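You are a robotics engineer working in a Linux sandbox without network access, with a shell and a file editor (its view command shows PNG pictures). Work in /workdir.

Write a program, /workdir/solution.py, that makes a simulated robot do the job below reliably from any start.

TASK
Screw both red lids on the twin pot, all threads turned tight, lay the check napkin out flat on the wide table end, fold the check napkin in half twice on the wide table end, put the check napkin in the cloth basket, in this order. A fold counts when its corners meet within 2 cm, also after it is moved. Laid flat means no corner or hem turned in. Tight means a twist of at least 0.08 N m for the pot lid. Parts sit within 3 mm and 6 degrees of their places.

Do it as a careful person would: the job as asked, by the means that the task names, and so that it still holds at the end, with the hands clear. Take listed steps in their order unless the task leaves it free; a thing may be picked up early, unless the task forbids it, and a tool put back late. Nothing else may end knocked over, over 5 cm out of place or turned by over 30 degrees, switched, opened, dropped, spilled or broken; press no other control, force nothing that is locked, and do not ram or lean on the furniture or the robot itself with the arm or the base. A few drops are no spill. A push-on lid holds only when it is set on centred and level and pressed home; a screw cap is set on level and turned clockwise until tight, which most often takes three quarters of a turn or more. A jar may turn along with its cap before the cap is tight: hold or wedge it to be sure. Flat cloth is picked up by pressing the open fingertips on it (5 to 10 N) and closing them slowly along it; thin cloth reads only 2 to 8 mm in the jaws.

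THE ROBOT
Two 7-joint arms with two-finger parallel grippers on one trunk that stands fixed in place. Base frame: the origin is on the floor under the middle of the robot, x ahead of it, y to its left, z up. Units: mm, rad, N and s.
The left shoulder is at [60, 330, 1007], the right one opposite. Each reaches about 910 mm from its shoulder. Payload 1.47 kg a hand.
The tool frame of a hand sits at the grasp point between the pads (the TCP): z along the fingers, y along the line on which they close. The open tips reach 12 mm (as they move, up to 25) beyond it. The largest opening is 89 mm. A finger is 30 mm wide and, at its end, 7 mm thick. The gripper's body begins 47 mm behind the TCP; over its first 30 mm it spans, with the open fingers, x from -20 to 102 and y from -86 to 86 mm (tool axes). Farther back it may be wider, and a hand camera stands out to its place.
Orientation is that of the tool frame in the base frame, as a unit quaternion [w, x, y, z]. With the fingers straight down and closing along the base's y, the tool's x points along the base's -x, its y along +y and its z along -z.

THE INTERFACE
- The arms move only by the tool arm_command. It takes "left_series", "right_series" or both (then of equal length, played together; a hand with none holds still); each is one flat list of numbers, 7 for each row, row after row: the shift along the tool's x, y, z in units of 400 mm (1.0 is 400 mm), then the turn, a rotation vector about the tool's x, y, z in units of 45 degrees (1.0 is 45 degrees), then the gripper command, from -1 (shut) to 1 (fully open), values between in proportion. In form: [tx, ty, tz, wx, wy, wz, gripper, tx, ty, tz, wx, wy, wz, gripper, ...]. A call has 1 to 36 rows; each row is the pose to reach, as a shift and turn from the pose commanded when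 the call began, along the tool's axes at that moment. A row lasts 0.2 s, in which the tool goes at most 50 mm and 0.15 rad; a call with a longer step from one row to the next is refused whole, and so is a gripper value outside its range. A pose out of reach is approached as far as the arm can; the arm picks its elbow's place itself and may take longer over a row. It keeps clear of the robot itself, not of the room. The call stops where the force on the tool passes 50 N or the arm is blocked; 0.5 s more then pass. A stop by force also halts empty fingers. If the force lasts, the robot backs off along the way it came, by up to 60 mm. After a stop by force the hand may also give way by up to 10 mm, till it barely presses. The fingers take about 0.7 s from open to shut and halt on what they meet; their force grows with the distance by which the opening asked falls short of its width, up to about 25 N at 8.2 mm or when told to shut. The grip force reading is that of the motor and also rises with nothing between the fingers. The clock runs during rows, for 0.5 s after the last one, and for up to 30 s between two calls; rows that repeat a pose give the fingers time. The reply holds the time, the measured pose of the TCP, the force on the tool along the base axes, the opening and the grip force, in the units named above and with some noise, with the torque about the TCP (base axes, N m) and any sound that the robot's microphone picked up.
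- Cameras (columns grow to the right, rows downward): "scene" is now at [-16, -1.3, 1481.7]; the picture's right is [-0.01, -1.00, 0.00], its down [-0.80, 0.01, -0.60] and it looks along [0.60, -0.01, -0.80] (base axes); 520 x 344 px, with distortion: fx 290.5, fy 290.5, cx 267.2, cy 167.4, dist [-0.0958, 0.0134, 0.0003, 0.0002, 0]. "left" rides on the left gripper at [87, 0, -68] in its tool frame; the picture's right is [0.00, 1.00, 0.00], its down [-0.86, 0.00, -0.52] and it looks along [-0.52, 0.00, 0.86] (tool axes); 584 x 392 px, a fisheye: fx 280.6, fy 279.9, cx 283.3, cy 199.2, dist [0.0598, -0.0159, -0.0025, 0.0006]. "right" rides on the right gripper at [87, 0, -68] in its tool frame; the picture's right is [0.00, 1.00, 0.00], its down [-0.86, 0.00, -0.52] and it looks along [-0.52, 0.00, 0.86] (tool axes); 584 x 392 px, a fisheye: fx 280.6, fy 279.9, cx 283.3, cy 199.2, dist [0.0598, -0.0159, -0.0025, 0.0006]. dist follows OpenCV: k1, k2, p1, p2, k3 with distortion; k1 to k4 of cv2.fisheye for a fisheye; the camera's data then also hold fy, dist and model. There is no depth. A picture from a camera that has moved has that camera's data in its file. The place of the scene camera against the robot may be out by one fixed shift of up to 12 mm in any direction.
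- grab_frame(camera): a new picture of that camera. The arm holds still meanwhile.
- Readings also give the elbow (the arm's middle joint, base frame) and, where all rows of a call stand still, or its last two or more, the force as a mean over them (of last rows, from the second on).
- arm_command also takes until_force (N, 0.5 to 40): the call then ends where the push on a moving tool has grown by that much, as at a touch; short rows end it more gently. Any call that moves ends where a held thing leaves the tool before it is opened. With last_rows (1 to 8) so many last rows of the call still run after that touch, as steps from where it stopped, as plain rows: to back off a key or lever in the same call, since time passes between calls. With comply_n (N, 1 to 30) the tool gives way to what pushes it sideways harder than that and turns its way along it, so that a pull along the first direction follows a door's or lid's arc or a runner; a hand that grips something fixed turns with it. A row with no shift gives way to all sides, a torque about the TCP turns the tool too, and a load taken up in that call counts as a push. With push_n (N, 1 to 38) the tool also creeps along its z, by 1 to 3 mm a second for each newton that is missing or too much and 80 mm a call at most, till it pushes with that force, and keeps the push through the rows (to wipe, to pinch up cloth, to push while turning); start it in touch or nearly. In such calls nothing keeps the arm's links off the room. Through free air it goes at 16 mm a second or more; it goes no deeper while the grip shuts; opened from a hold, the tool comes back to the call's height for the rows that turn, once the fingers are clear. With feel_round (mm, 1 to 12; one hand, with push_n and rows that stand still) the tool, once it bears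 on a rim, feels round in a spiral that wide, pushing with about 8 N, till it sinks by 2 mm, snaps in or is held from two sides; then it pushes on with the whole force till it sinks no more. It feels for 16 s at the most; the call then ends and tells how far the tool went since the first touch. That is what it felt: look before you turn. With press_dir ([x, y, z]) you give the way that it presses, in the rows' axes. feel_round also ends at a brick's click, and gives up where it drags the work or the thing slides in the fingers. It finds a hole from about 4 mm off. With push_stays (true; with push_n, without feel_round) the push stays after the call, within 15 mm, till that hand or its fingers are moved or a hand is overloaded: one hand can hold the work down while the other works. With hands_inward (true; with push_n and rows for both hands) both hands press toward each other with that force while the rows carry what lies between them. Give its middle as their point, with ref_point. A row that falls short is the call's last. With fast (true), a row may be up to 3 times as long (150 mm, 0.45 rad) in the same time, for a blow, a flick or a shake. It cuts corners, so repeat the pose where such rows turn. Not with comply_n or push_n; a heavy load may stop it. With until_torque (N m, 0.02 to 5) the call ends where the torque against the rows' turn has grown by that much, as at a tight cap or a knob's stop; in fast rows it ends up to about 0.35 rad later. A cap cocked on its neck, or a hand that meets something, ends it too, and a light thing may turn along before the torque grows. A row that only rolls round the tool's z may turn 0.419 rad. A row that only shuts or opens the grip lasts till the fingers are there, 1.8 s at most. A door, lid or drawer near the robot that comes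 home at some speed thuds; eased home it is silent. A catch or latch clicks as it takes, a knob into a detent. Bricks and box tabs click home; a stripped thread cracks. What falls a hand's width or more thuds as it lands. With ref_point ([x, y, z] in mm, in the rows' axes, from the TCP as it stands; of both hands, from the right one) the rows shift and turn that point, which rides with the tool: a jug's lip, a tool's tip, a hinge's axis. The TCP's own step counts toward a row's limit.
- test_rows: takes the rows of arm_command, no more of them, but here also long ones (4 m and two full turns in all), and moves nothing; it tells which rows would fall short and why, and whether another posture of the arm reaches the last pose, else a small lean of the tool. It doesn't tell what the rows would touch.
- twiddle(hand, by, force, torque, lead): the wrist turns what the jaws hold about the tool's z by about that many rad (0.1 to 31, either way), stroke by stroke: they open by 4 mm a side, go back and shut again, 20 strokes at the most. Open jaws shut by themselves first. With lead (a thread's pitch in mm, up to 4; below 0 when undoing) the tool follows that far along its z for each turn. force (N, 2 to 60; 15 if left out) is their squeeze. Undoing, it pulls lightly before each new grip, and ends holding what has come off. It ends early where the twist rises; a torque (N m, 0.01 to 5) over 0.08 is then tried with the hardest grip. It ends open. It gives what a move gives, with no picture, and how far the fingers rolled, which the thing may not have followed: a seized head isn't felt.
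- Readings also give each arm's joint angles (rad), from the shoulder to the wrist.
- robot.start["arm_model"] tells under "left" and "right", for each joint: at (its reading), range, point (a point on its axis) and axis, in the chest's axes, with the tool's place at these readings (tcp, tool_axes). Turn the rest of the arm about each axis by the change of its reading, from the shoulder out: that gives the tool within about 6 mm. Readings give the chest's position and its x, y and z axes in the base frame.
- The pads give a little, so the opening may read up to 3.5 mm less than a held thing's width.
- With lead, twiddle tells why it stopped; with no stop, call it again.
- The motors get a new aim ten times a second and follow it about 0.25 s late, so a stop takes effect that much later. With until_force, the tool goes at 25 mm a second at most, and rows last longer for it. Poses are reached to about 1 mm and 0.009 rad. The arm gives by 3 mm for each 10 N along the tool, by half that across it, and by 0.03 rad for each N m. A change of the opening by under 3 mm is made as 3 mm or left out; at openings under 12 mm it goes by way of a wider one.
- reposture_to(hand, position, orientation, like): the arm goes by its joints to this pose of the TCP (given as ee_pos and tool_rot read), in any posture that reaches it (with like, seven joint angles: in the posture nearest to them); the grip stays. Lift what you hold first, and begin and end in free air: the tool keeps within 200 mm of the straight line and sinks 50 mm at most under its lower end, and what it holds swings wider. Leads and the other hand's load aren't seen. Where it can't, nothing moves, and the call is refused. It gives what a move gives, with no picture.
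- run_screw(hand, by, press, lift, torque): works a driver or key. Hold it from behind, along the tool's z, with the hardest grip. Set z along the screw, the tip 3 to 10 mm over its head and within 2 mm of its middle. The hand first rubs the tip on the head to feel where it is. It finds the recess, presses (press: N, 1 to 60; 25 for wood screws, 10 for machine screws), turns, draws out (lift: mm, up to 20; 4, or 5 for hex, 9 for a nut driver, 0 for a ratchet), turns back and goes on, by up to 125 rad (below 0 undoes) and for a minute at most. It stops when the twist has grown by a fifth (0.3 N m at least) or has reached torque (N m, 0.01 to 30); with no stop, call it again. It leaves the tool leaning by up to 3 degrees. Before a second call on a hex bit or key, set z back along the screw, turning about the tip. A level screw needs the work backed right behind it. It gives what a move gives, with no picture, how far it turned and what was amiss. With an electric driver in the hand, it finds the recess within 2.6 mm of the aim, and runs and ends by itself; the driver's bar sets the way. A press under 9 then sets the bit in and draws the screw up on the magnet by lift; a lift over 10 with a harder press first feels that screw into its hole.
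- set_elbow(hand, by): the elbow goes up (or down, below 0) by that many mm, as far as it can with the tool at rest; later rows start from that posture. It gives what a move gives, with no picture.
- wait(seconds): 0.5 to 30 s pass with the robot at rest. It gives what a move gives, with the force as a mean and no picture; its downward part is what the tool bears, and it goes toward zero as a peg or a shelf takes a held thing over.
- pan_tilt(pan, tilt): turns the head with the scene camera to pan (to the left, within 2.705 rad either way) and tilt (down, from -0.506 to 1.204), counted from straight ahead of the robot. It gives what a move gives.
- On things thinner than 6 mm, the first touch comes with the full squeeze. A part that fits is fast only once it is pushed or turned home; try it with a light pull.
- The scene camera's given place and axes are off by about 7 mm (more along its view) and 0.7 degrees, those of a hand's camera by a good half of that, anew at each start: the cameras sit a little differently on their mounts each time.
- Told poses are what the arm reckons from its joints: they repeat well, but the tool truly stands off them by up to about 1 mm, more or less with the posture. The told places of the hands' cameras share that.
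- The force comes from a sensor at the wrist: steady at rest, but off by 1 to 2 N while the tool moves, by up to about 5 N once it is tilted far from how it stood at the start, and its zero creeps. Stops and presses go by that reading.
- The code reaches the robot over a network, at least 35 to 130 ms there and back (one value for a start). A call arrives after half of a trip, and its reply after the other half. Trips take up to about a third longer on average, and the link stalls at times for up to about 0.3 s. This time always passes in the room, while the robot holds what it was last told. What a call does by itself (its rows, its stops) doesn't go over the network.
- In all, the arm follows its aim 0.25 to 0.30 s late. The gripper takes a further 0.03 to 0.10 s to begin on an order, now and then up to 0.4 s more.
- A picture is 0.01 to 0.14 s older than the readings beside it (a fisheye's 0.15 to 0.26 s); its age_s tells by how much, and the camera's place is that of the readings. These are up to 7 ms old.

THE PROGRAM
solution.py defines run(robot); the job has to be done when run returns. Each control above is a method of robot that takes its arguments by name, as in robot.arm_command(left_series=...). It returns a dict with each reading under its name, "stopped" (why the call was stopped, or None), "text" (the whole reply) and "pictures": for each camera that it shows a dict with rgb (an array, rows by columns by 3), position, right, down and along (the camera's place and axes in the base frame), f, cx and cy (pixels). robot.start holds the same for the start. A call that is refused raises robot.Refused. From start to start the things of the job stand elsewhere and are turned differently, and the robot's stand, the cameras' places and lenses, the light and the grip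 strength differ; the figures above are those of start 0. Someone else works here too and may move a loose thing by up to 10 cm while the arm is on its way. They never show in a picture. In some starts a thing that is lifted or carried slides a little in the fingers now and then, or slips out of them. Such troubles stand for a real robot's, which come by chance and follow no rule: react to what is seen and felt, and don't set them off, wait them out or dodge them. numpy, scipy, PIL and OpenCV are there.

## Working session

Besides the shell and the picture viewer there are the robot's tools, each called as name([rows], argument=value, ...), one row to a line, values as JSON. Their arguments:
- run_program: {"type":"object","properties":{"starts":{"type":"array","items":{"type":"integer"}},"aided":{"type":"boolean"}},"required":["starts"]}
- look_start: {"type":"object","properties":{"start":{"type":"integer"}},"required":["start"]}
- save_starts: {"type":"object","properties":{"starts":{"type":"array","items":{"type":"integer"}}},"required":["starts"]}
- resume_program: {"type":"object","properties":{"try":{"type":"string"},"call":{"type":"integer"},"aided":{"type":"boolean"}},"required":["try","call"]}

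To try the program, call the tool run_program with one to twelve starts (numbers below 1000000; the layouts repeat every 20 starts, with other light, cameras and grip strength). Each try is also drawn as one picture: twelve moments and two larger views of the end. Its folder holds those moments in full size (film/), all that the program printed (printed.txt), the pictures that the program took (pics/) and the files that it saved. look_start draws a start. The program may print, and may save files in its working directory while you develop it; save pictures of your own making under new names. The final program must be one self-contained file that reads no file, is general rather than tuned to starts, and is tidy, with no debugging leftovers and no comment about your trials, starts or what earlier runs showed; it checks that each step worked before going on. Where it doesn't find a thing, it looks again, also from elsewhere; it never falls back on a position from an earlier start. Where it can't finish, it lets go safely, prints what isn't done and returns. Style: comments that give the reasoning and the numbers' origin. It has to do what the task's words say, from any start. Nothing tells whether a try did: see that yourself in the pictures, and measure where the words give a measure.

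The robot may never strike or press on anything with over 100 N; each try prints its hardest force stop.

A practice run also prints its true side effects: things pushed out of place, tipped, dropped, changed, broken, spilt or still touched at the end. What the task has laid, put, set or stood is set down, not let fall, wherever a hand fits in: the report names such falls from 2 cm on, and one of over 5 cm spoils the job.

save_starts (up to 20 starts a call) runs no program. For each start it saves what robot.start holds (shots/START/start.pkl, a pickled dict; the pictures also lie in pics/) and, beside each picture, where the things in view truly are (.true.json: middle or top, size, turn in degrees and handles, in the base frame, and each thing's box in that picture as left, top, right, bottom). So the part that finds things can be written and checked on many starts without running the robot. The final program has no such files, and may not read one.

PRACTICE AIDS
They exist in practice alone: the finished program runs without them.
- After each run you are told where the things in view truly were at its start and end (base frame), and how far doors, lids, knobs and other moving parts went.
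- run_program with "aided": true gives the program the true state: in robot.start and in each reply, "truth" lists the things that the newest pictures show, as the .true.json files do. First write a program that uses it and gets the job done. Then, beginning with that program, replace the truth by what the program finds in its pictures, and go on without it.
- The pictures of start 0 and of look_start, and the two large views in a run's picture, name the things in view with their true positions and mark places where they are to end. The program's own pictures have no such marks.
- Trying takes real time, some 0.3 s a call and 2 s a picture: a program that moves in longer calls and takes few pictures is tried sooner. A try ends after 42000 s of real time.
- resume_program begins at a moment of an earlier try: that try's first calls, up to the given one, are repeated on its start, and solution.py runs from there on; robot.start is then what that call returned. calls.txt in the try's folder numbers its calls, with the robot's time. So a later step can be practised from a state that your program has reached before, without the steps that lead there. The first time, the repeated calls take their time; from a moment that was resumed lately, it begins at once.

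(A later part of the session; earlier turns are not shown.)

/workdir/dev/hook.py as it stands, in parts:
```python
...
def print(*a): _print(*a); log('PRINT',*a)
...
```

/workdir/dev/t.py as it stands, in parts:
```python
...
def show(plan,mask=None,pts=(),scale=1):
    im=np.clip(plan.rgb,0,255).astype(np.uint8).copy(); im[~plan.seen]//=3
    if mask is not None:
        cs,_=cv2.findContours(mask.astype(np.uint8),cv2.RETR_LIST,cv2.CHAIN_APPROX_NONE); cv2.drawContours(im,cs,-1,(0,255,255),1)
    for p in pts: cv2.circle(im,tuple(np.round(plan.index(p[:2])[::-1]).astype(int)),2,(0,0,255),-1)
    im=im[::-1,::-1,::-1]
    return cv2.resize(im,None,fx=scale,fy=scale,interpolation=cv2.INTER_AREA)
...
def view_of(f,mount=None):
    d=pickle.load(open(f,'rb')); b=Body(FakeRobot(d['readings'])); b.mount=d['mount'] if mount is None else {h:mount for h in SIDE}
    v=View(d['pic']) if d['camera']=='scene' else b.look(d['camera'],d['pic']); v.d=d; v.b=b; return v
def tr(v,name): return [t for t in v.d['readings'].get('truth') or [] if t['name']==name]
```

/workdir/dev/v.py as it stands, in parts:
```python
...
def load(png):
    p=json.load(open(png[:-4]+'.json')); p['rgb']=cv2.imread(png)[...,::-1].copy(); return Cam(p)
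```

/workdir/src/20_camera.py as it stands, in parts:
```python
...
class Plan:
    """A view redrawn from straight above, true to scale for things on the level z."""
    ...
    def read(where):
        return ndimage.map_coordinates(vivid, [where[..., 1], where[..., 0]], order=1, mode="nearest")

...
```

```bash
cd /workdir && cat src/30_body.py src/40_lidvision.py dev/hook.py dev/t.py dev/s1.py
```

```text
# ---------------------------------------------------------------- the arms

FINGERS_DOWN = Rotation.from_euler("y", 180, degrees=True)
ROW_SHIFT, ROW_TURN, ROW_ROLL, CALL_ROWS = 45.0, 7.8, 22.0, 36    # a little under the interface's limits
WRIST_BEHIND, WRIST_ASIDE = 247.0, 76.0    # the wrist's centre from the TCP, by the arm model
WRIST_REACH = 625.0                        # the straight arm has 649; the rest keeps the elbow bent


@dataclass(frozen=True)
class Pose:
    """Where a hand's fingertips are, and how it is turned and opened.

    At yaw 180 the jaws close along y and the camera is on the far side; the last joint allows
    about 175 degrees either way of the arm's bearing plus 180, so yaw isn't wrapped. lean is a
    level vector: how many degrees the fingers point that way off straight down."""
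    tip: np.ndarray
    yaw: float = 180.0
    lean: tuple = (0.0, 0.0)
    opening: float = 0.0

    @property
    def rotation(self):
        swing = Rotation.from_rotvec([self.lean[1], -self.lean[0], 0], degrees=True)
        return swing * Rotation.from_euler("z", self.yaw, degrees=True) * FINGERS_DOWN

    @property
    def tcp(self):
        return self.tip - self.rotation.apply([0, 0, TIP])

    def shifted(self, by):
        return replace(self, tip=self.tip + by)

    def toward(self, goal, share):
        def mix(a, b):
            return np.add(a, share * np.subtract(b, a))
        return Pose(mix(self.tip, goal.tip), float(mix(self.yaw, goal.yaw)), mix(self.lean, goal.lean),
                    float(mix(self.opening, goal.opening)))


def shoulder(hand):
    return np.array([60.0, 330.0 * SIDE[hand], 1007.0])


def arm_bearing(hand, place):
    return bearing(np.subtract(place[:2], shoulder(hand)[:2]))


def within_reach(hand, pose):
    along = pose.rotation.apply([0, 0, 1])
    offset = pose.tcp - WRIST_BEHIND * along - shoulder(hand)
    aside = np.linalg.norm(np.cross(offset, along)) - WRIST_ASIDE
    return np.hypot(offset @ along, aside) <= WRIST_REACH


def leaning(hand, pose, direction=None):
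    """The pose, leant along direction (else away from the shoulder) just enough to be reached."""
    direction = heading(arm_bearing(hand, pose.tip)) if direction is None else np.asarray(direction)
    for extra in range(0, 66, 2):
        leant = replace(pose, lean=np.add(pose.lean, extra * direction))
        if within_reach(hand, leant):
            return leant
    raise Setback("out of the arm's reach")


def jaw_yaw(closing, near):
    """Of the yaws at which the jaws close along that level vector, the one next to near."""
    yaw = bearing(closing) - 90
    return yaw + 180 * round((near - yaw) / 180)


class Body:
    """The robot in terms of fingertip poses, with its latest readings."""

    def __init__(self, robot):
        self.robot = robot
        self.readings = dict(robot.start)
        self.asked = {hand: min(self.opening(hand), OPEN) for hand in SIDE}
        self.mount = {hand: np.zeros(6) for hand in SIDE}

    def opening(self, hand):
        return self.readings[hand + "_opening"]

    def force(self, hand):
        return np.array(self.readings[hand + "_ft_force"])

    def twist(self, hand):
        """Torque that resists a clockwise turn about the vertical, N m."""
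        return self.readings[hand + "_ft_torque"][2]

    def pose(self, hand):
        w, *xyz = self.readings[hand + "_tool_rot"]
        rotation = Rotation.from_quat([*xyz, w])
        along = rotation.apply([0, 0, 1])
        level = max(np.hypot(*along[:2]), 1e-9)
        lean = along[:2] / level * np.degrees(np.arctan2(level, -along[2]))
        tip = np.array(self.readings[hand + "_ee_pos"]) + TIP * along
        yaw = np.degrees((Pose(tip, 0.0, lean).rotation.inv() * rotation).as_rotvec() @ [0, 0, -1])
        # The last joint tells which full turn the yaw is in.
        rough = arm_bearing(hand, tip) + 180 + SIDE[hand] * np.degrees(self.readings[hand + "_joint angles"][6])
        return Pose(tip, yaw + 360 * round((rough - yaw) / 360), lean, self.asked[hand])

    def move(self, paths, step=ROW_SHIFT, rows=1, rest=0, **options):
        """Take each hand through its list of poses, in step with the other.

        A leg has at least rows rows of at most step mm; rest rows then stand still. Returns whether
        a stop asked for in options came; any other stop is a Setback."""
        last = {hand: self.pose(hand) for hand in paths}
        series = {hand: [] for hand in paths}
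        for leg in zip(*paths.values()):
            goals = dict(zip(paths, leg))
            count = max(rows, *(self.rows_needed(last[hand], goals[hand], step) for hand in paths))
            for hand in paths:
                series[hand] += [last[hand].toward(goals[hand], (i + 1) / count) for i in range(count)]
            last = goals
        for hand in paths:
            series[hand] += [last[hand]] * rest
        for first in range(0, len(next(iter(series.values()))), CALL_ROWS):
            parts = {hand: poses[first:first + CALL_ROWS] for hand, poses in series.items()}
            stopped = self.send(parts, options)
            if stopped and "as was asked" in stopped:
                return True
            if stopped:
                raise Setback(stopped)
        return False

    @staticmethod
    def rows_needed(start, goal, step):
        shift, tilt = distance(start.tip, goal.tip), distance(start.lean, goal.lean)
        only_rolls = shift == 0 and tilt == 0
        turn = (abs(goal.yaw - start.yaw) + tilt) / (ROW_ROLL if only_rolls else ROW_TURN)
        return int(np.ceil(max(shift / step, turn)))

    def send(self, series, options):
        """One call of arm_command, its rows counted from where the tools stand."""
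        arguments = {}
        for hand, poses in series.items():
            start = self.pose(hand)
            back = start.rotation.inv()
            rows = [[*back.apply(pose.tcp - start.tcp) / 400, *(back * pose.rotation).as_rotvec() / (np.pi / 4),
                     np.clip(2 * pose.opening / OPEN - 1, -1, 1)] for pose in poses]
            arguments[hand + "_series"] = np.round(rows, 6).ravel().tolist()
        try:
            reply = self.robot.arm_command(**arguments, **options)
        except self.robot.Refused as refusal:
            raise Setback(str(refusal)) from refusal
        self.readings.update(reply)
        self.asked.update({hand: poses[-1].opening for hand, poses in series.items()})
        return reply["stopped"]

    def go(self, hand, *poses, **how):
        return self.move({hand: poses}, **how)

    def grip(self, hands, opening, **how):
        """Change the opening where the hands stand."""
        self.move({hand: [replace(self.pose(hand), opening=opening)] for hand in hands}, **how)

    def park(self, *hands):
        """Straight up from the table, then to the side, out of the other hand's and the head's way."""
        paths = {}
        for hand in hands:
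            pose = self.pose(hand)
            raised = leaning(hand, replace(pose, tip=above(pose.tip, max(pose.tip[2] - TABLE_Z, 130))))
            paths[hand] = [raised, Pose(above((330, 440 * SIDE[hand]), 240), opening=OPEN)]
        self.move(paths)

    def picture(self, camera):
        return self.robot.grab_frame(camera=camera)["pictures"][camera]

    def look(self, hand, picture=None):
        """The hand camera's view, placed by the calibrated mount, with the fingers masked out."""
        picture = picture or self.picture(hand)
        local = mounted_view(picture, self.mount[hand])
        tool = View(picture).axes.T @ MOUNT_AXES
        view = View(picture, self.readings[hand + "_ee_pos"] + tool @ local.place, local.axes @ tool.T)
        half = self.opening(hand) / 2
        end = TIP + 1 - 12 * (2 * half / OPEN) ** 3    # the tips draw back by 13 mm as they open
        for side in (1, -1):
            corners = [(x, side * (half + y), z) for x in (-18, 18)
                       for y, z in ((-1, end), (11, end), (17, end - 16), (-1, -45), (50, -45))]
            cv2.fillConvexPoly(view.clear, cv2.convexHull(local.project(corners).astype(np.int32)), 0)
        return view

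    def viewpoint(self, hand, target, height, yaw=180.0, lean=0.0):
        """A pose whose camera is that high over the target and has it in the picture's clear part.

        The fingers hide what lies over 11 degrees below the optical axis, so the target goes 12 above."""
        for extra in range(0, 60, 4):
            pose = Pose(np.zeros(3), yaw, lean * -heading(yaw) + extra * heading(arm_bearing(hand, target)), OPEN)
            sight = pose.rotation.apply(Rotation.from_euler("y", 12 - MOUNT_PITCH, degrees=True).apply([0, 0, 1]))
            camera = target + sight * height / sight[2]
            pose = pose.shifted(camera - pose.tcp - pose.rotation.apply(MOUNT_PLACE))
            if within_reach(hand, pose):
                return pose
        raise Setback("no viewpoint within reach")

    def look_at(self, hand, target, height, yaw=180.0, lean=0.0):
        # Two rows of rest: the arm lags 0.3 s and the picture another 0.25 s.
        self.go(hand, self.viewpoint(hand, target, height, yaw, lean), rest=2)
        return self.look(hand)


# ---------------------------------------------------------------- seeing the pot and the lids

def lid_red(rgb):
    """High on a lid's top; lower on the dark red table, the lid's ribbed side and all else."""
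    return rgb[..., 0] - 0.7 * rgb[..., 1]


def ring_layers(plan, layer, radius, sectors=24):
    """For every cell as a centre, the layer's values at that radius in each direction."""
    layer = cv2.GaussianBlur(layer.astype(np.float32), (0, 0), 0.8 / plan.cell)
    return np.array([cv2.warpAffine(layer, np.float32([[1, 0, -step[1]], [0, 1, -step[0]]]), layer.shape[::-1])
                     for step in heading(np.arange(sectors) * 360 / sectors) * radius / plan.cell])


def peaks(plan, score, least, apart):
    """Places of the score's maxima that reach least, best first."""
    score, found = score.copy(), []
    while score.max() >= least:
        found.append(plan.xy[np.unravel_index(score.argmax(), score.shape)])
        score[np.linalg.norm(plan.xy - found[-1], axis=-1) < apart] = -np.inf
    return found


def fit_circle(view, centre, z, radius, response):
    """Centre and radius of a level circle near the given one.

    response turns the colours along each spoke (0.2 mm apart) into a peak on the circle."""
    spokes = heading(np.arange(0, 360, 4))
    centre = np.array(centre[:2], float)
    for window in (3.0, 1.6):
        radii = radius + np.arange(-25, 26) * 0.2
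        places = centre + radii[:, None] * spokes[:, None]
        rgb, seen = view.sample(np.dstack([places, np.full(places.shape[:2], z)]))
        strength = np.where(np.abs(radii - radius) <= window, response(rgb), -np.inf)
        good = seen.all(1) & (strength.max(1) > 0.25 * np.median(strength.max(1)))
        if good.mean() < 0.4:
            raise Setback("a round outline is hidden")
        hits = places[np.arange(len(spokes)), strength.argmax(1)][good]
        fit = least_squares(lambda c: np.linalg.norm(hits - c[:2], axis=1) - c[2], [*centre, radius],
                            loss="cauchy", f_scale=0.25).x
        centre, radius = fit[:2], fit[2]
    return centre, radius


def find_lids(view, centre, half, z):
    """Middles of the lids whose tops lie about on the level z."""
    plan = Plan(view, centre, half, z)
    red = lid_red(plan.rgb)
    # A lid is an evenly red disc whose colour falls off in nearly every direction.
    inner = ring_layers(plan, red, LID_RADIUS - 4)
    outer = ring_layers(plan, np.where(plan.seen, red, 0), LID_RADIUS + 4)
    score = np.percentile(inner - outer, 20, axis=0)
    score[(np.percentile(inner, 15, axis=0) < 50) | (plan.redness < 0.35)] = 0
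    lids = []
    for guess in peaks(plan, score, 14, 1.8 * LID_RADIUS):
        middle, radius = fit_circle(view, guess, z, LID_RADIUS,
                                    lambda rgb: -ndimage.gaussian_filter1d(lid_red(rgb), 3, axis=1, order=1))
        # A top off the level z looks too large or small; scaling it back finds its true level.
        level = view.place[2] + (z - view.place[2]) * (LID_RADIUS - 0.2) / radius
        lids.append(np.array([*middle, level]))
    return lids


def find_necks(view, centre, half):
    """Middles of the pots' open necks."""
    plan = Plan(view, centre, half, RIM_Z)
    # The rim is a thin lavender ring, lighter than the wall on either side, round a filling.
    blue = plan.rgb[..., 2]
    lavender = (plan.blueness > 0.15) & (np.abs(plan.redness) < 0.3)
    ridge = blue - cv2.GaussianBlur(blue, (0, 0), 2.5)
    score = np.clip(ring_layers(plan, ridge, RIM_RADIUS, 36), -10, 10).mean(0)
    score[(ring_layers(plan, lavender, RIM_RADIUS - 0.5).mean(0) < 0.6) | (plan.redness > 0.55)
          | (ring_layers(plan, lavender, 8, 8).mean(0) > 0.6)] = 0
    return [fit_circle(view, guess, RIM_Z, RIM_RADIUS,
                       lambda rgb: -ndimage.gaussian_filter1d(rgb[..., 2], 4, axis=1, order=2))[0]
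            for guess in peaks(plan, score, 3, 2 * RIM_RADIUS)]


# ======== DEV HOOK (not part of the final program)
import pickle, time as _time
np.set_printoptions(suppress=True, linewidth=220, precision=1)
_LOG=[]; _N=[0]; _T0=_time.time()
def log(*a):
    if not _LOG: _LOG.append(open('log.txt','w'))
    _print(*a,file=_LOG[0],flush=True)
_print=print
def print(*a): _print(*a); log('PRINT',*a)
def truth(b,name): return [t for t in b.readings.get('truth') or [] if t['name']==name]
def tline(b):
    if not b.readings.get('truth'): return ''
    if getattr(b,'stage','lids')=='lids':
        return ' | '+' '.join(f"{t['name'][-3:]}{[int(v) for v in t['centre']]}{t['yaw']:.0f}/{t['tilt']}" for t in b.readings['truth'] if 'pot' in t['name'])
    t=truth(b,'check napkin')
    return f" | {np.array(t[0]['own_corners']).astype(int).tolist()} top{t[0]['top_z']:.0f} o{t[0]['lies_open']}".replace(', ',',') if t else ''
_send=Body.send
def send(b,series,options):
    r=_send(b,series,options); _N[0]+=1; s=f"#{_N[0]} t={b.readings['clock']:.1f} "
    for h in series:
        p=b.pose(h); g=series[h][-1]
        s+=f"{h[0].upper()}{np.round(p.tip-[0,0,720]).astype(int).tolist()} y{p.yaw:.0f} l{np.round(p.lean).astype(int).tolist()} e{distance(p.tip,g.tip):.1f} op{b.opening(h)} F{b.force(h).tolist()} tz{b.twist(h)} ".replace(', ',',')
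    snd=[l for l in b.readings['text'].split('\n') if 'sound' in l or 'heard' in l or 'short' in l]
    log(s,options or '',(r or '')[:100],snd or '',tline(b)); return r
Body.send=send
_pic=Body.picture
def picture(b,camera):
    r=b.robot.grab_frame(camera=camera); _N[0]+=1
    if 'truth' in r: b.readings['truth']=r['truth']
    p=r['pictures'][camera]
    pickle.dump({'pic':p,'readings':{k:v for k,v in b.readings.items() if k not in('pictures','arm_model')},'mount':b.mount,'camera':camera},open(f'v{_N[0]:03d}_{camera}.pkl','wb'))
    log(f'#{_N[0]} pic',camera); return p
Body.picture=picture
_init=Body.__init__
def init(b,robot):
    _init(b,robot)
    for h in SIDE:
        if b.readings[h+'_finger_force']>8: b.asked[h]=0 if b.opening(h)<20 else 45
Body.__init__=init
import glob,json,pickle,time
for _f in sorted(glob.glob('/workdir/src/*.py')): exec(compile(open(_f).read(),_f,'exec'))
np.set_printoptions(suppress=True, linewidth=200, precision=2)
def pic(png):
    p=json.load(open(png[:-4]+'.json')); p['rgb']=cv2.imread(png)[...,::-1].copy(); return p
def hv(p,err,tcp=None):
    v=View(p); R=v.axes.T@MOUNT_AXES; t=mounted_view(p,err)
    tcp=v.place-R@MOUNT_PLACE if tcp is None else np.array(tcp)
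    return View(p,tcp+R@t.place,t.axes@R.T)
def show(plan,mask=None,pts=(),scale=1):
    im=np.clip(plan.rgb,0,255).astype(np.uint8).copy(); im[~plan.seen]//=3
    if mask is not None:
        cs,_=cv2.findContours(mask.astype(np.uint8),cv2.RETR_LIST,cv2.CHAIN_APPROX_NONE); cv2.drawContours(im,cs,-1,(0,255,255),1)
    for p in pts: cv2.circle(im,tuple(np.round(plan.index(p[:2])[::-1]).astype(int)),2,(0,0,255),-1)
    im=im[::-1,::-1,::-1]
    return cv2.resize(im,None,fx=scale,fy=scale,interpolation=cv2.INTER_AREA)
class FakeRobot:
    def __init__(s,r): s.start=r
def view_of(f,mount=None):
    d=pickle.load(open(f,'rb')); b=Body(FakeRobot(d['readings'])); b.mount=d['mount'] if mount is None else {h:mount for h in SIDE}
    v=View(d['pic']) if d['camera']=='scene' else b.look(d['camera'],d['pic']); v.d=d; v.b=b; return v
def tr(v,name): return [t for t in v.d['readings'].get('truth') or [] if t['name']==name]
def run(robot):
    b=Body(robot); b.park('left','right')
    robot.pan_tilt(pan=0,tilt=0.92); _N[0]+=1; b.picture('scene')
    pot=truth(b,'twin pot')[0]; m=np.array(pot['centre'])-[*(52*heading(pot['yaw']+90)),0]
    bk=truth(b,'cloth basket')[0]; bk=np.array(bk.get('centre',bk.get('top'))); tb=truth(b,'wide table end')[0]['top']
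    for yaw,yl in ((90,90),(180,180),(270,270)):
        b.move({'right':[Pose(above(m,150),yaw,opening=OPEN)],'left':[b.viewpoint('left',above(bk,35),260,yl,15)]},rest=2)
        b.picture('right'); b.picture('left')
    b.park('left'); b.look_at('right',above((tb[0]-30,tb[1]+10),0),400,180,20)
```

```bash
cd /workdir && ls runs/012_start2 runs/012_start2/pics runs/007_start0 runs/007_start0/pics runs/004_start0/pics runs/005_start0/pics runs/006_start0/pics | head -150; cat dev/cal2.py; cat dev/mont.py; python3 -c "
import json;d=json.load(open('shots/0/pics/000_scene.true.json'));print(json.dumps(d)[:4000])"
```

```text
runs/004_start0/pics:
000_left.json
000_left.png
000_right.json
000_right.png
000_scene.json
000_scene.png
011_scene.json
011_scene.png
013_scene.json
013_scene.png
015_left.json
015_left.png
023_left.json
023_left.png
025_scene.json
025_scene.png
027_scene.json
027_scene.png

runs/005_start0/pics:
017_left.json
017_left.png
019_left.json
019_left.png
024_left.json
024_left.png
026_left.json
026_left.png
028_left.json
028_left.png
030_left.json
030_left.png
033_left.json
033_left.png
035_left.json
035_left.png
036_scene.json
036_scene.png

runs/006_start0/pics:
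038_scene.json
038_scene.png
040_scene.json
040_scene.png
042_scene.json
042_scene.png
044_scene.json
044_scene.png

runs/007_start0:
calls.txt
film
film.png
flat1.png
pics
printed.txt
solution.py

runs/007_start0/pics:
047_scene.json
047_scene.png
052_left.json
052_left.png
053_scene.json
053_scene.png
058_left.json
058_left.png
060_scene.json
060_scene.png
062_scene.json
062_scene.png
065_scene.json
065_scene.png
068_scene.json
068_scene.png
070_left.json
070_left.png

runs/012_start2:
calls.txt
film
film.png
log.txt
pics
printed.txt
solution.py
v003_scene.pkl
v005_right.pkl
v006_left.pkl
v008_right.pkl
v009_left.pkl
v011_right.pkl
v012_left.pkl
v015_right.pkl

runs/012_start2/pics:
000_left.json
000_left.png
000_right.json
000_right.png
000_scene.json
000_scene.png
004_scene.json
004_scene.png
006_right.json
006_right.png
007_left.json
007_left.png
010_right.json
010_right.png
011_left.json
011_left.png
013_right.json
013_right.png
014_left.json
014_left.png
018_right.json
018_right.png
exec(open('/workdir/dev/t.py').read())
for st in (2,5,9,16,21,33):
    for h in ('left','right'):
        F=sorted(glob.glob(f'runs/012_start{st}/v*_{h}.pkl'))[:3]; D=[pickle.load(open(f,'rb')) for f in F]
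        sh=[(d['pic'],d['readings'][h+'_opening']) for d in D]
        e=mount_error(sh)
        print(st,h,e*[1,1,1,57,57,57],'singles',[(mount_error([s])-e)[:3].round(1).tolist() for s in sh])
    V=[view_of(f,e) for f in F]; pot=tr(V[1],'twin pot')[0]; lids=np.array(sorted([t['centre'][:2] for t in tr(V[1],'pot lid')],key=lambda c:c[1]))
    m=(pot['centre'][:2]+lids.mean(0))/2
    for v in V:
        L=np.array(sorted(find_lids(v,m,130,738),key=lambda c:c[1])); N=np.array(sorted(find_necks(v,m,130),key=lambda c:c[1]))
        print('    ',(L-np.c_[lids,[738,738]]).ravel().round(1) if len(L)==2 else L,(N.mean(0)-pot['centre'][:2],round(distance(*N),1)) if len(N)==2 else N.ravel())
#!/usr/bin/env python3
"""mont.py out cols scale file[:x0,y0,x1,y1] ..."""
import sys
from PIL import Image, ImageDraw
out,cols,sc=sys.argv[1],int(sys.argv[2]),float(sys.argv[3])
ims=[]
for a in sys.argv[4:]:
    f,*c=a.split(':'); im=Image.open(f).convert('RGB')
    if c: im=im.crop(tuple(map(int,c[0].split(','))))
    im=im.resize((int(im.width*sc),int(im.height*sc)),Image.LANCZOS)
    ImageDraw.Draw(im).text((3,3),f.split('/')[-1],fill=(0,255,255))
    ims.append(im)
w=max(i.width for i in ims);h=max(i.height for i in ims)
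M=Image.new('RGB',(w*cols,h*((len(ims)+cols-1)//cols)))
for k,i in enumerate(ims): M.paste(i,((k%cols)*w,(k//cols)*h))
M.save(out)
{"time_s": 0.0, "things": [{"name": "twin pot", "centre": [602.0, -281.0, 759.0], "size": [148.0, 72.0, 70.0], "yaw": -98.0, "tilt": 0, "foot_top_z": [724.0, 794.0], "box": [327, 131, 375, 162]}, {"name": "pot lid", "centre": [504.0, -222.0, 731.0], "size": [58.0, 58.0, 14.0], "yaw": -98.0, "tilt": 0, "foot_top_z": [724.0, 738.0], "box": [327, 166, 346, 183]}, {"name": "pot lid", "centre": [491.0, -311.0, 731.0], "size": [58.0, 58.0, 14.0], "yaw": -98.0, "tilt": 0, "foot_top_z": [724.0, 738.0], "box": [355, 169, 375, 187]}, {"name": "check napkin", "centre": [581.0, 20.0, 739.0], "corners": [[517.0, 75.0, 766.0], [533.0, -91.0, 738.0], [642.0, -95.0, 729.0], [662.0, 103.0, 721.0]], "top_z": 788.0, "own_corners": [[518.0, 74.0, 724.0], [560.0, -60.0, 731.0], [533.0, -91.0, 738.0], [625.0, 94.0, 721.0]], "lies_open": 0.3, "box": [231, 133, 297, 180]}, {"name": "wide table end", "top": [565.0, 0.0, 720.0], "size": [1380.0, 360.0], "yaw": 90.0}, {"name": "cloth basket", "top": [538.0, 342.0, 724.0], "size": [252.0, 192.0], "yaw": -94.0}, {"name": "dish cloth", "centre": [481.0, -601.0, 723.0], "corners": [[416.0, -544.0, 722.0], [424.0, -663.0, 724.0], [544.0, -657.0, 721.0], [535.0, -537.0, 721.0]], "top_z": 738.0, "own_corners": [[544.0, -657.0, 721.0], [545.0, -650.0, 723.0], [542.0, -650.0, 724.0], [539.0, -655.0, 725.0]], "lies_open": 0.27, "box": [427, 165, 477, 198]}, {"name": "cloth basket", "centre": [538.0, 342.0, 737.0], "size": [260.0, 200.0, 35.0], "yaw": -94.0, "tilt": 0, "foot_top_z": [720.0, 755.0], "box": [111, 138, 205, 197]}, {"name": "food container", "centre": [660.0, -590.0, 746.0], "size": [170.0, 122.0, 52.0], "yaw": 94.0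, "tilt": 0, "foot_top_z": [720.0, 772.0], "box": [408, 117, 463, 151]}]}
```

View /workdir/start0/pics/000_scene.png

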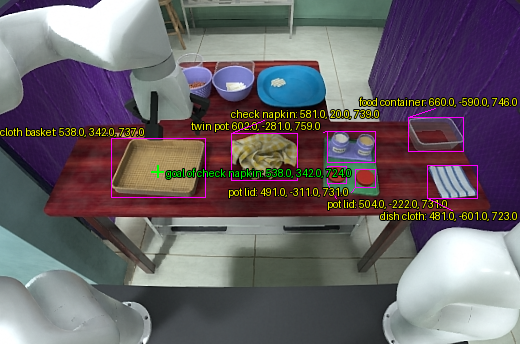

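```bash
cd /workdir && python3 dev/mont.py /tmp/m.png 3 0.9 runs/012_start2/pics/004_scene.png runs/012_start2/pics/006_right.png runs/012_start2/pics/010_right.png runs/012_start2/pics/013_right.png runs/012_start2/pics/011_left.png runs/012_start2/pics/018_right.png; cat dev/e7.py dev/e6.py; cat runs/007_start0/printed.txt | cut -c1-250 | head -60
```

```text
def run(robot):
    import time
    b=Bot(robot); t=time.time(); h='right'
    pot=b.truth('twin pot')[0]; lids=sorted([np.array(l['centre']) for l in b.truth('pot lid')],key=lambda c:c[1])
    a=pot['yaw']; u=np.array([np.cos(np.radians(a)),np.sin(np.radians(a)),0]); pc=np.array(pot['centre'])
    necks=[pc+40*u,pc-40*u]
    def T(): print('   ',[(x['name'][:7],x['centre'],x['yaw'],x['tilt']) for x in b.s['truth'] if 'pot' in x['name']])
    m=(pc+lids[0]/2+lids[1]/2)/2
    for yaw in (90,180,270):
        b.go(h,[m[0],m[1],900],yaw=yaw); b.look(h,f'v{yaw}')
    for k in (0,1):
        l=lids[k]; n=necks[k]; yaw=a+360
        b.go(h,[l[0],l[1],850],yaw=yaw,op=72); b.look(h)
        b.go(h,[l[0],l[1],748.5],step=25); b.go(h,op=50,hold=3); T()
        b.go(h,[l[0],l[1],860],step=30); b.look(h)
        az=np.degrees(np.arctan2(n[1]+330,n[0]-60))
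        b.go(h,[n[0],n[1],860],yaw=az+335); b.look(h)
        b.go(h,[n[0],n[1],825]); b.go(h,[n[0],n[1],800],step=3,until_force=4); T()
        b.go(h,n=4,push_n=6); T()
        if k==0:
            for i in range(8):
                b.go(h,yaw=b.state(h)[3]-40,push_n=6,until_torque=0.15); print('   tq',b.s[h+'_ft_torque']); T()
                if b.s['stopped']: break
        else:
            r=b.take(robot.twiddle(hand=h,by=8,force=20,torque=0.15,lead=3)); print(r['text'][:500]); b.rep(h); T()
        b.go(h,op=68,hold=2); b.go(h,b.pos(h)+[0,0,50]); b.look(h); T()
    print(time.time()-t)
def run(robot):
    import time
    b=Bot(robot); t=time.time()
    xc,yc=565,12; xf=xc-180
    b.multi({'left':[W('left',[xf+15,yc+150,780]),W('left',[xf+15,yc+150,735])]},step=25)
    b.go('left',op=40,hold=1)
    C=b.nap()
    b.multi({'left':[W('left',[xf+15,yc+150,830]),W('left',[*C[3,:2],830],yaw=200)]}); b.look('left'); C=b.nap(); b.look('scene')
    e1=unit([-np.sin(np.radians(34)),-np.cos(np.radians(34))]); e2=np.array([e1[1],-e1[0]])
    p=C[3,:2]+20*e1+20*e2
    pinch(b,{'left':(p,near_yaw(e2,270),(0,0))}); b.look('left'); b.nap()
    b.multi({'left':[W('left',[xf+60,yc+120,900],yaw=270),W('left',[xf+10,yc+160,1010],yaw=270)],'right':[W('right',[xf+20,yc-190,900],yaw=180),W('right',[xf+10,yc-160,1010],yaw=180)]},step=30,hold=1); b.nap(); b.look('scene')
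    b.multi({'left':[W('left',[xf+10,yc+200,1010])],'right':[W('right',[xf+10,yc-200,1010])]},step=5,until_force=1.5); b.nap(); b.look('scene')
    w=(b.pos('left')[1]-b.pos('right')[1])/2-4
    b.multi({h:[W(h,[xf-30,yc+s*w,950]),W(h,[xf+250,yc+s*w,760]),W(h,[xf+285,yc+s*w,728])] for h,s in (('left',1),('right',-1))},step=20,hold=1); b.nap(); b.look('scene')
    b.multi({h:[dict(op=35)] for h in HANDS},hold=1); b.nap()
    b.multi({h:[dict(p=b.pos(h)+[15,s*10,30]),dict(p=[450,s*300,1000],lean=(0,0),yaw=180)] for h,s in (('left',1),('right',-1))}); b.look('scene')
    top(b,xc,yc,'flat1')
    print(time.time()-t)
t=48.9 l [400.3 160.9 759.8 270.    0.3   0. ] F [-0.1, 0.1, -0.1] op 2.0 25.0 
t=50.4 l [400.  161.1 759.8 270.2   0.3   0. ] F [-0.2, 0.1, -0.1] op 40.0 0.0 
   NAP [[403, 192, 750], [536, -67, 721], [402, -204, 818], [551, 100, 721]] top 818.0 open 0.43 c [434.0, -1.0, 734.0]
t=53.7 l [551.8 100.2 854.6 199.6  -0.3  -0.1] F [0.5, 0.1, -0.2] op 40.0 0.1 
   NAP [[376, 209, 646], [536, -67, 721], [402, -204, 818], [545, 102, 721]] top 818.0 open 0.47 c [425.0, -5.0, 725.0]
t=56.3 l [517.2  96.7 749.8 236.5  -0.1  -0.2] F [0.3, -0.3, 0.0] op 30.0 0.0 
t=57.9 l [517.6  96.1 746.1 236.5   0.1  -0.1] F [-1.3, 1.1, 6.8] op 30.4 0.9 
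t=60.2 l [518.1  95.8 746.  236.1   0.4  -0.3] F [-1.9, 0.1, 7.0] op 2.0 21.8 
   NAP [[374, 218, 667], [536, -67, 721], [402, -204, 818], [543, 110, 721]] top 818.0 open 0.47 c [428.0, -5.0, 727.0]
t=63.5 l [ 395.7  171.1 1032.8  270.2   -0.2    0.1] F [0.4, 0.1, -0.6] op 2.0 22.1 
t=63.5 r [ 396.1 -147.1 1034.7  180.    -0.1   -0.1] F [0.4, -0.2, 0.0] op 1.6 24.6 
   NAP [[343, 205, 781], [426, -166, 778], [393, -147, 1028], [397, 196, 996]] top 1028.0 open 0.19 c [404.0, 11.0, 893.0]
t=65.5 l [ 395.1  190.1 1034.   270.2   -0.3    0.2] F [0.1, -1.3, -0.2] op 2.0 21.8 stopped in row 6 (right hand): the force on the tool changed by as much as was asked; the commanded pose now lies on the row's line, as far along as the tool got
t=65.5 r [ 395.5 -166.6 1035.5  180.    -0.1   -0. ] F [0.0, 1.4, -0.1] op 1.6 24.5 stopped in row 6 (right hand): the force on the tool changed by as much as was asked; the commanded pose now lies on the row's line, as far along as the tool got
   NAP [[389, 219, 775], [410, -165, 782], [393, -166, 1029], [400, 212, 998]] top 1029.0 open 0.1 c [404.0, 14.0, 903.0]
t=71.2 l [670.6 187.4 753.  270.2   0.1   0.2] F [-0.3, 0.0, -0.4] op 2.0 22.0 
t=71.2 r [ 669.6 -162.8  751.8  180.     0.1   -0.1] F [-0.2, -0.1, -0.1] op 1.6 25.0 
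   NAP [[436, 211, 721], [473, -167, 746], [667, -162, 745], [670, 205, 720]] top 746.0 open 0.86 c [577.0, 8.0, 724.0]
t=72.7 l [670.4 187.3 753.  270.2   0.1   0.2] F [-0.4, 0.0, -0.4] op 35.2 0.1 
t=72.7 r [ 670.4 -162.9  752.9  180.     0.1   -0.1] F [0.1, -0.4, 0.3] op 34.8 0.1 
   NAP [[436, 211, 721], [476, -168, 747], [673, -175, 733], [694, 198, 720]] top 747.0 open 0.9 c [579.0, 9.0, 723.0]
t=76.1 l [449.1 300.4 999.5 180.   -0.1  -0.3] F [0.1, -0.1, -0.4] op 35.2 0.0 
t=76.1 r [ 449.9 -300.5  999.9  180.     0.2   -0.1] F [-0.3, 0.0, 0.3] op 34.8 0.1 
t=79.2 l [578.3  12.6 984.  180.1  20.3   0.1] F [0.3, 0.0, -0.6] op 88.4 0.0 
   NAP [[436, 211, 721], [483, -170, 748], [689, -185, 730], [694, 198, 720]] top 748.0 open 0.91 c [582.0, 8.0, 722.0]
161.3087284564972
```

View /tmp/m.png

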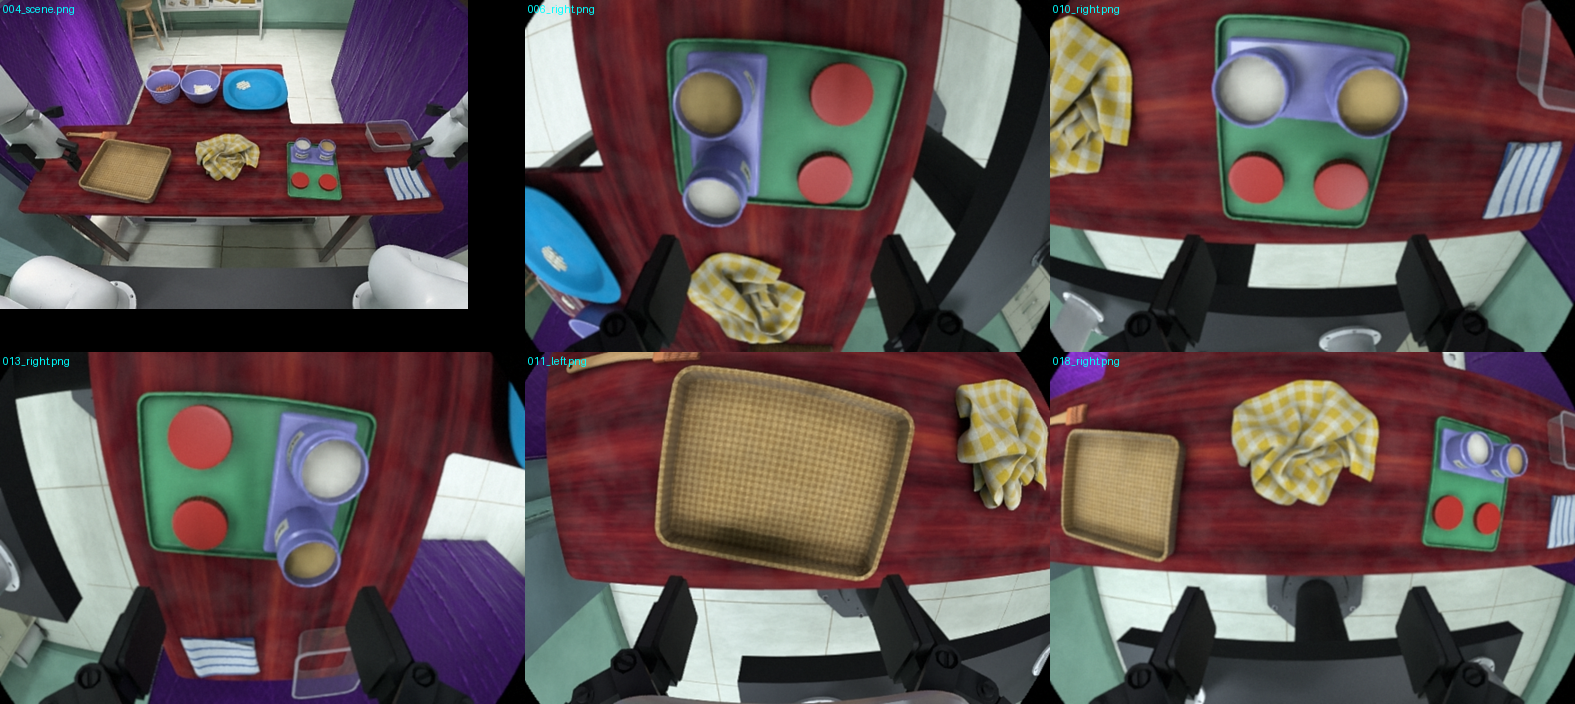

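View /workdir/runs/007_start0/film.png

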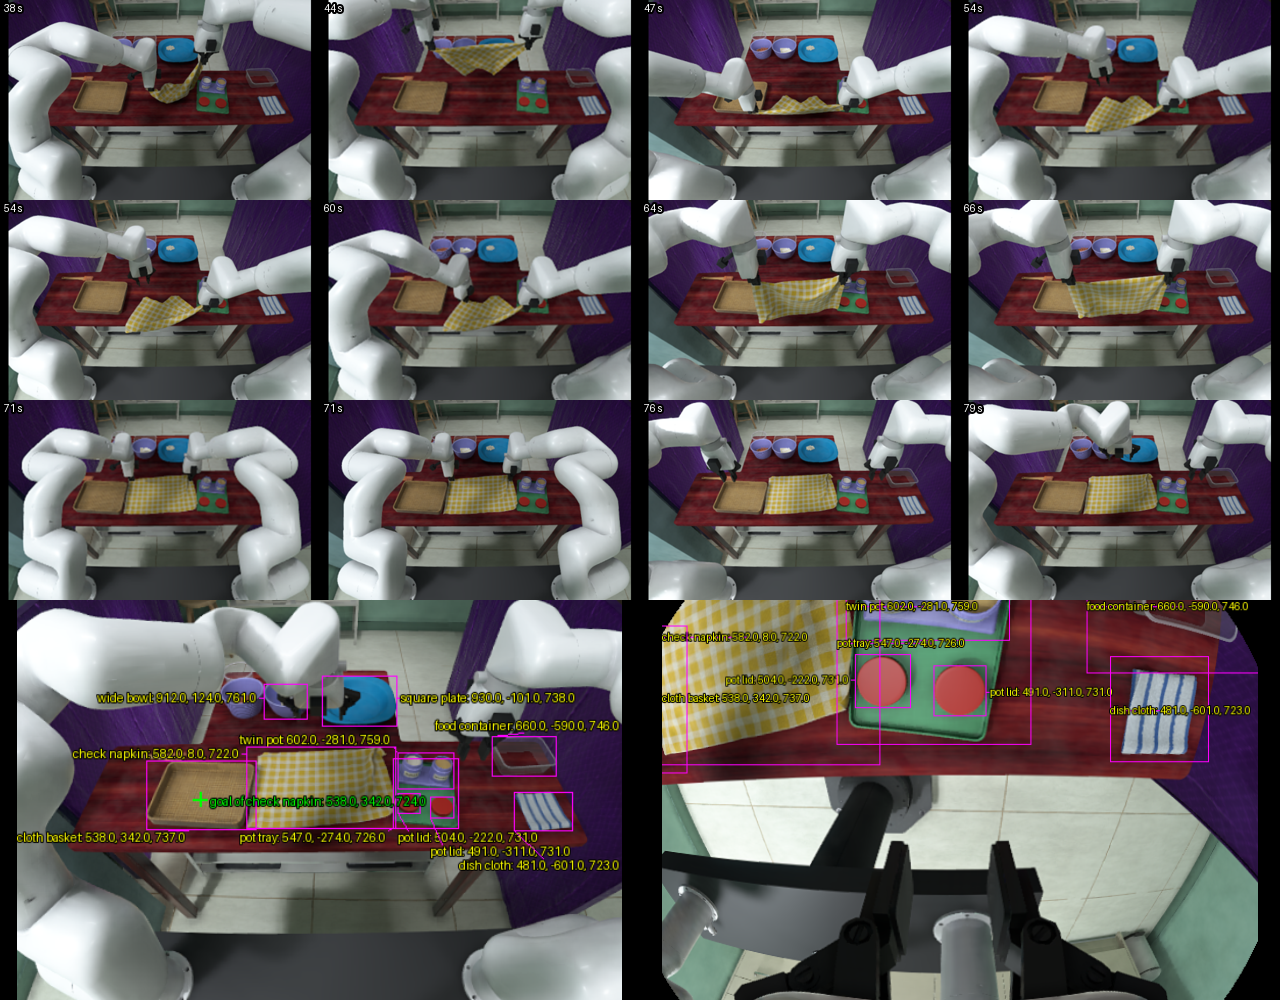

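```bash
cd /workdir && cat > /tmp/a.py <<'E'
exec(open('/workdir/dev/t.py').read())
ims=[]
for st in (2,5,9,16,21,33):
    v=view_of(f'runs/012_start{st}/v015_right.pkl'); t=tr(v,'check napkin')[0]
    p=Plan(v,t['centre'],140,730,0.7)
    ims.append(show(p,None,t['own_corners'])); print(st,np.array(t['own_corners'])-[*t['centre'][:2],720])
cv2.imwrite('/tmp/m.png',np.vstack([np.hstack(ims[:3]),np.hstack(ims[3:])]))
E
python3 /tmp/a.py; cat dev/base.py | sed -n 1,200p | grep -n "def pinch" -A22; cat dev/e3.py dev/e4.py dev/e5.py dev/e9.py | head -70
```

```text
2 [[ -63.   54.    4.]
 [ -21.  -80.   11.]
 [ -48. -111.   18.]
 [  44.   74.    1.]]
5 [[ -63.   54.    4.]
 [ -21.  -80.   11.]
 [ -48. -111.   18.]
 [  44.   74.    1.]]
9 [[ -63.   53.    4.]
 [ -21.  -81.   11.]
 [ -48. -111.   18.]
 [  44.   73.    1.]]
16 [[ -63.   54.    4.]
 [ -21.  -80.   11.]
 [ -48. -111.   18.]
 [  44.   74.    1.]]
21 [[ -63.   53.    4.]
 [ -21.  -81.   11.]
 [ -48. -111.   18.]
 [  44.   73.    1.]]
33 [[ -63.   54.    4.]
 [ -21.  -80.   11.]
 [ -48. -111.   18.]
 [  44.   74.    1.]]
139:def pinch(b,pts,op=30,force=6,z=0):
140-    """pts: hand -> (xy,yaw,lean)"""
141-    up={h:15*np.sin(np.radians(np.hypot(*l))) for h,(_,_,l) in pts.items()}
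142-    b.multi({h:[W(h,[*xy,TZ+z+60],yaw,lean,op),W(h,[*xy,TZ+z+20+up[h]],yaw,lean,op),W(h,[*xy,TZ+z+5+up[h]],yaw,lean,op)] for h,(xy,yaw,lean) in pts.items()},n=2)
143-    b.multi({h:[{}] for h in pts},n=5,push_n=force)
144-    b.multi({h:[dict(op=0)] for h in pts},n=4,ramp=True,push_n=force)
145-def top(b,xc,yc,name=None,h='left'):
146-    b.multi({h:[W(h,[xc+20,yc,960],180,autolean(h,[xc+20,yc,960],base=(20,0)),89)]}); c=b.look(h); C=b.nap()
147-    if name: cv2.imwrite(name+'.png',c.ortho(xc-220,xc+180,yc-260,yc+260,TZ+1)[...,::-1])
148-    return C
149-SG={'left':1,'right':-1}
150-def both(f): return {h:f(h,s) for h,s in SG.items()}
151-def mid(b): return (b.pos('left')+b.pos('right'))/2
152-def tip(b,h): return b.pos(h)+25*b.rot(h)[:,2]
153-def stretch(b,more=45):
154-    b.multi(both(lambda h,s:[dict(p=b.pos(h)+[0,s*more,0])]),step=5,until_force=1.2)
155-    return (tip(b,'left')[1]-tip(b,'right')[1])/2
156-def xlean(h,p): return autolean(h,p,toward=(1,0))
157-def park(b): b.multi(both(lambda h,s:[dict(p=b.pos(h)+[0,0,60]),dict(p=[420,s*300,950],lean=(0,0),yaw=180)]),step=45)
def run(robot):
    import time
    b=Bot(robot); t=time.time()
    xc,yc,_=b.truth('wide table end')[0]['top']; yc+=12; xf=xc-180
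    C=b.nap()
    b.multi({'left':[dict(p=[450,300,1000],yaw=180)],'right':[dict(p=[450,-300,1000],yaw=180)]})
    p=C[2,:2]+[7,6]
    pinch(b,{'right':(p,180,autolean('right',[*p,TZ],toward=(1,0)))}); b.nap()
    b.multi({'right':[W('right',[xc-30,yc,950]),W('right',[xc-30,yc+130,1210])]},step=40,hold=3); b.nap(); b.look('scene')
    b.multi({'right':[W('right',[xc-30,yc-190,980])]},step=25,hold=1); C=b.nap(); b.look('scene')
    b.multi({'left':[W('left',[C[0,0],C[0,1],850],yaw=270)]}); b.look('left'); C=b.nap()
    p=C[0,:2]+[0,-14]
    pinch(b,{'left':(p,270,autolean('left',[*p,TZ]))}); b.look('left'); b.nap()
    b.multi({'left':[W('left',[xc+60,yc+215,970],yaw=270)],'right':[W('right',[xc+60,yc-215,970],yaw=180)]},step=30,hold=3); b.nap(); b.look('scene')
    b.multi({'left':[W('left',[xf+20,yc+215,780])],'right':[W('right',[xf+20,yc-215,780])]},step=25,hold=2); b.nap(); b.look('scene')
    print(time.time()-t)
def corner(cam,guess,rad=45):
    x,y=guess[:2]; im=cam.ortho(x-rad,x+rad,y-rad,y+rad,TZ+1,0.25); return im
def run(robot):
    import time
    b=Bot(robot); t=time.time()
    C=b.nap(); h='left'
    p=C[0,:2]+[-16,-34]
    b.multi({h:[W(h,[*p,TZ+30],270,(0,0),40)]}); b.look(h)
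    b.multi({h:[W(h,[*p,TZ+8],270,(0,0),40)]})
    b.multi({h:[W(h,[*p,TZ-12],270,(0,0),40)]},step=4,until_force=3)
    b.go(h,n=3,push_n=6); b.look(h)
    for op in (30,20,12,0):
        b.go(h,op=op,n=2,ramp=True,push_n=6); b.look(h); b.nap()
    b.go(h,b.pos(h)+[0,0,60],step=15); b.look(h); b.nap(); b.look('scene')
    print(time.time()-t)
def run(robot):
    import time
    b=Bot(robot); t=time.time()
    xc,yc=565,12; xf=xc-180
    b.multi({'left':[W('left',[xc+60,yc+190,990],yaw=270)],'right':[W('right',[xc+60,yc-190,990],yaw=180)]},step=30,hold=1); b.nap(); b.look('scene')
    b.multi({'left':[W('left',[xc+60,yc+240,990],yaw=270)],'right':[W('right',[xc+60,yc-240,990],yaw=180)]},step=5,until_force=1.5); b.nap(); b.look('scene')
    w=(b.pos('left')[1]-b.pos('right')[1])/2-6
    b.multi({'left':[W('left',[xf+20,yc+w,800])],'right':[W('right',[xf+20,yc-w,800])]},step=25,hold=2); b.nap(); b.look('scene')
    print(time.time()-t)
def run(robot):
    import time
    b=Bot(robot); t=time.time(); rep=b.rep; b.rep=lambda h:(rep(h) if b.s['stopped'] and 'changed by' not in b.s['stopped'] else None)
    def ops(): print('  op',b.s['left_opening'],b.s['right_opening'],'t',b.s['clock'])
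    xc=715; yc=-113; xf=xc-180
    C=b.nap()
    b.multi({'left':[dict(p=[450,200,1000],yaw=260)],'right':[dict(p=[450,-300,1000],yaw=180)]})
    p=C[2,:2]+[7,6]
    pinch(b,{'right':(p,180,xlean('right',[*p,TZ]))},op=36); ops()
    b.multi({'right':[W('right',[xf+120,yc,950]),W('right',[xf+70,yc+130,1215])]},step=45,hold=2)
    b.multi({'right':[W('right',[xf+70,yc-210,980])]},step=30); b.look('scene'); C=b.nap()
    p=C[0,:2]+[0,-34]
    pinch(b,{'left':(p,180,xlean('left',[*p,TZ]))}); ops(); b.nap()
    b.multi(both(lambda h,s:[W(h,[xc,yc+s*190,980],yaw=180)]),step=35); w=stretch(b)-6; print('w',w); b.nap()
    b.multi(both(lambda h,s:[W(h,[xf-30,yc+s*w,800])]),step=30); b.look('scene'); b.nap()
    b.multi({'left':[W('left',[xf-10,yc+160,745])]},step=25); b.go('left',op=40)
    C=b.nap()
    b.multi({'left':[W('left',[xf-10,yc+160,830]),W('left',[*C[3,:2],830],yaw=236)]}); b.look('left'); C=b.nap()
    e1=unit([-np.sin(np.radians(34)),-np.cos(np.radians(34))]); e2=np.array([e1[1],-e1[0]])
    p=C[3,:2]+20*e1+20*e2
    pinch(b,{'left':(p,near_yaw(e2,270),(0,0))}); ops(); b.nap()
    b.multi(both(lambda h,s:[W(h,[xf+40,yc+s*150,900],yaw=270 if s>0 else 180),W(h,[xf-10,yc+s*165,1000])]),step=35); w=stretch(b)-3; print('w',w); b.nap()
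    b.multi(both(lambda h,s:[W(h,[xf-30,yc+s*w,930]),W(h,[xf+250,yc+s*w,760],toward=(1,0)),W(h,[xf+275,yc+s*w,735],toward=(1,0))]),step=25); b.nap(); b.look('scene')
    b.multi(both(lambda h,s:[dict(op=35)])); park(b)
    top(b,xc,yc,'flat1','right'); ops()
    print(time.time()-t)
```

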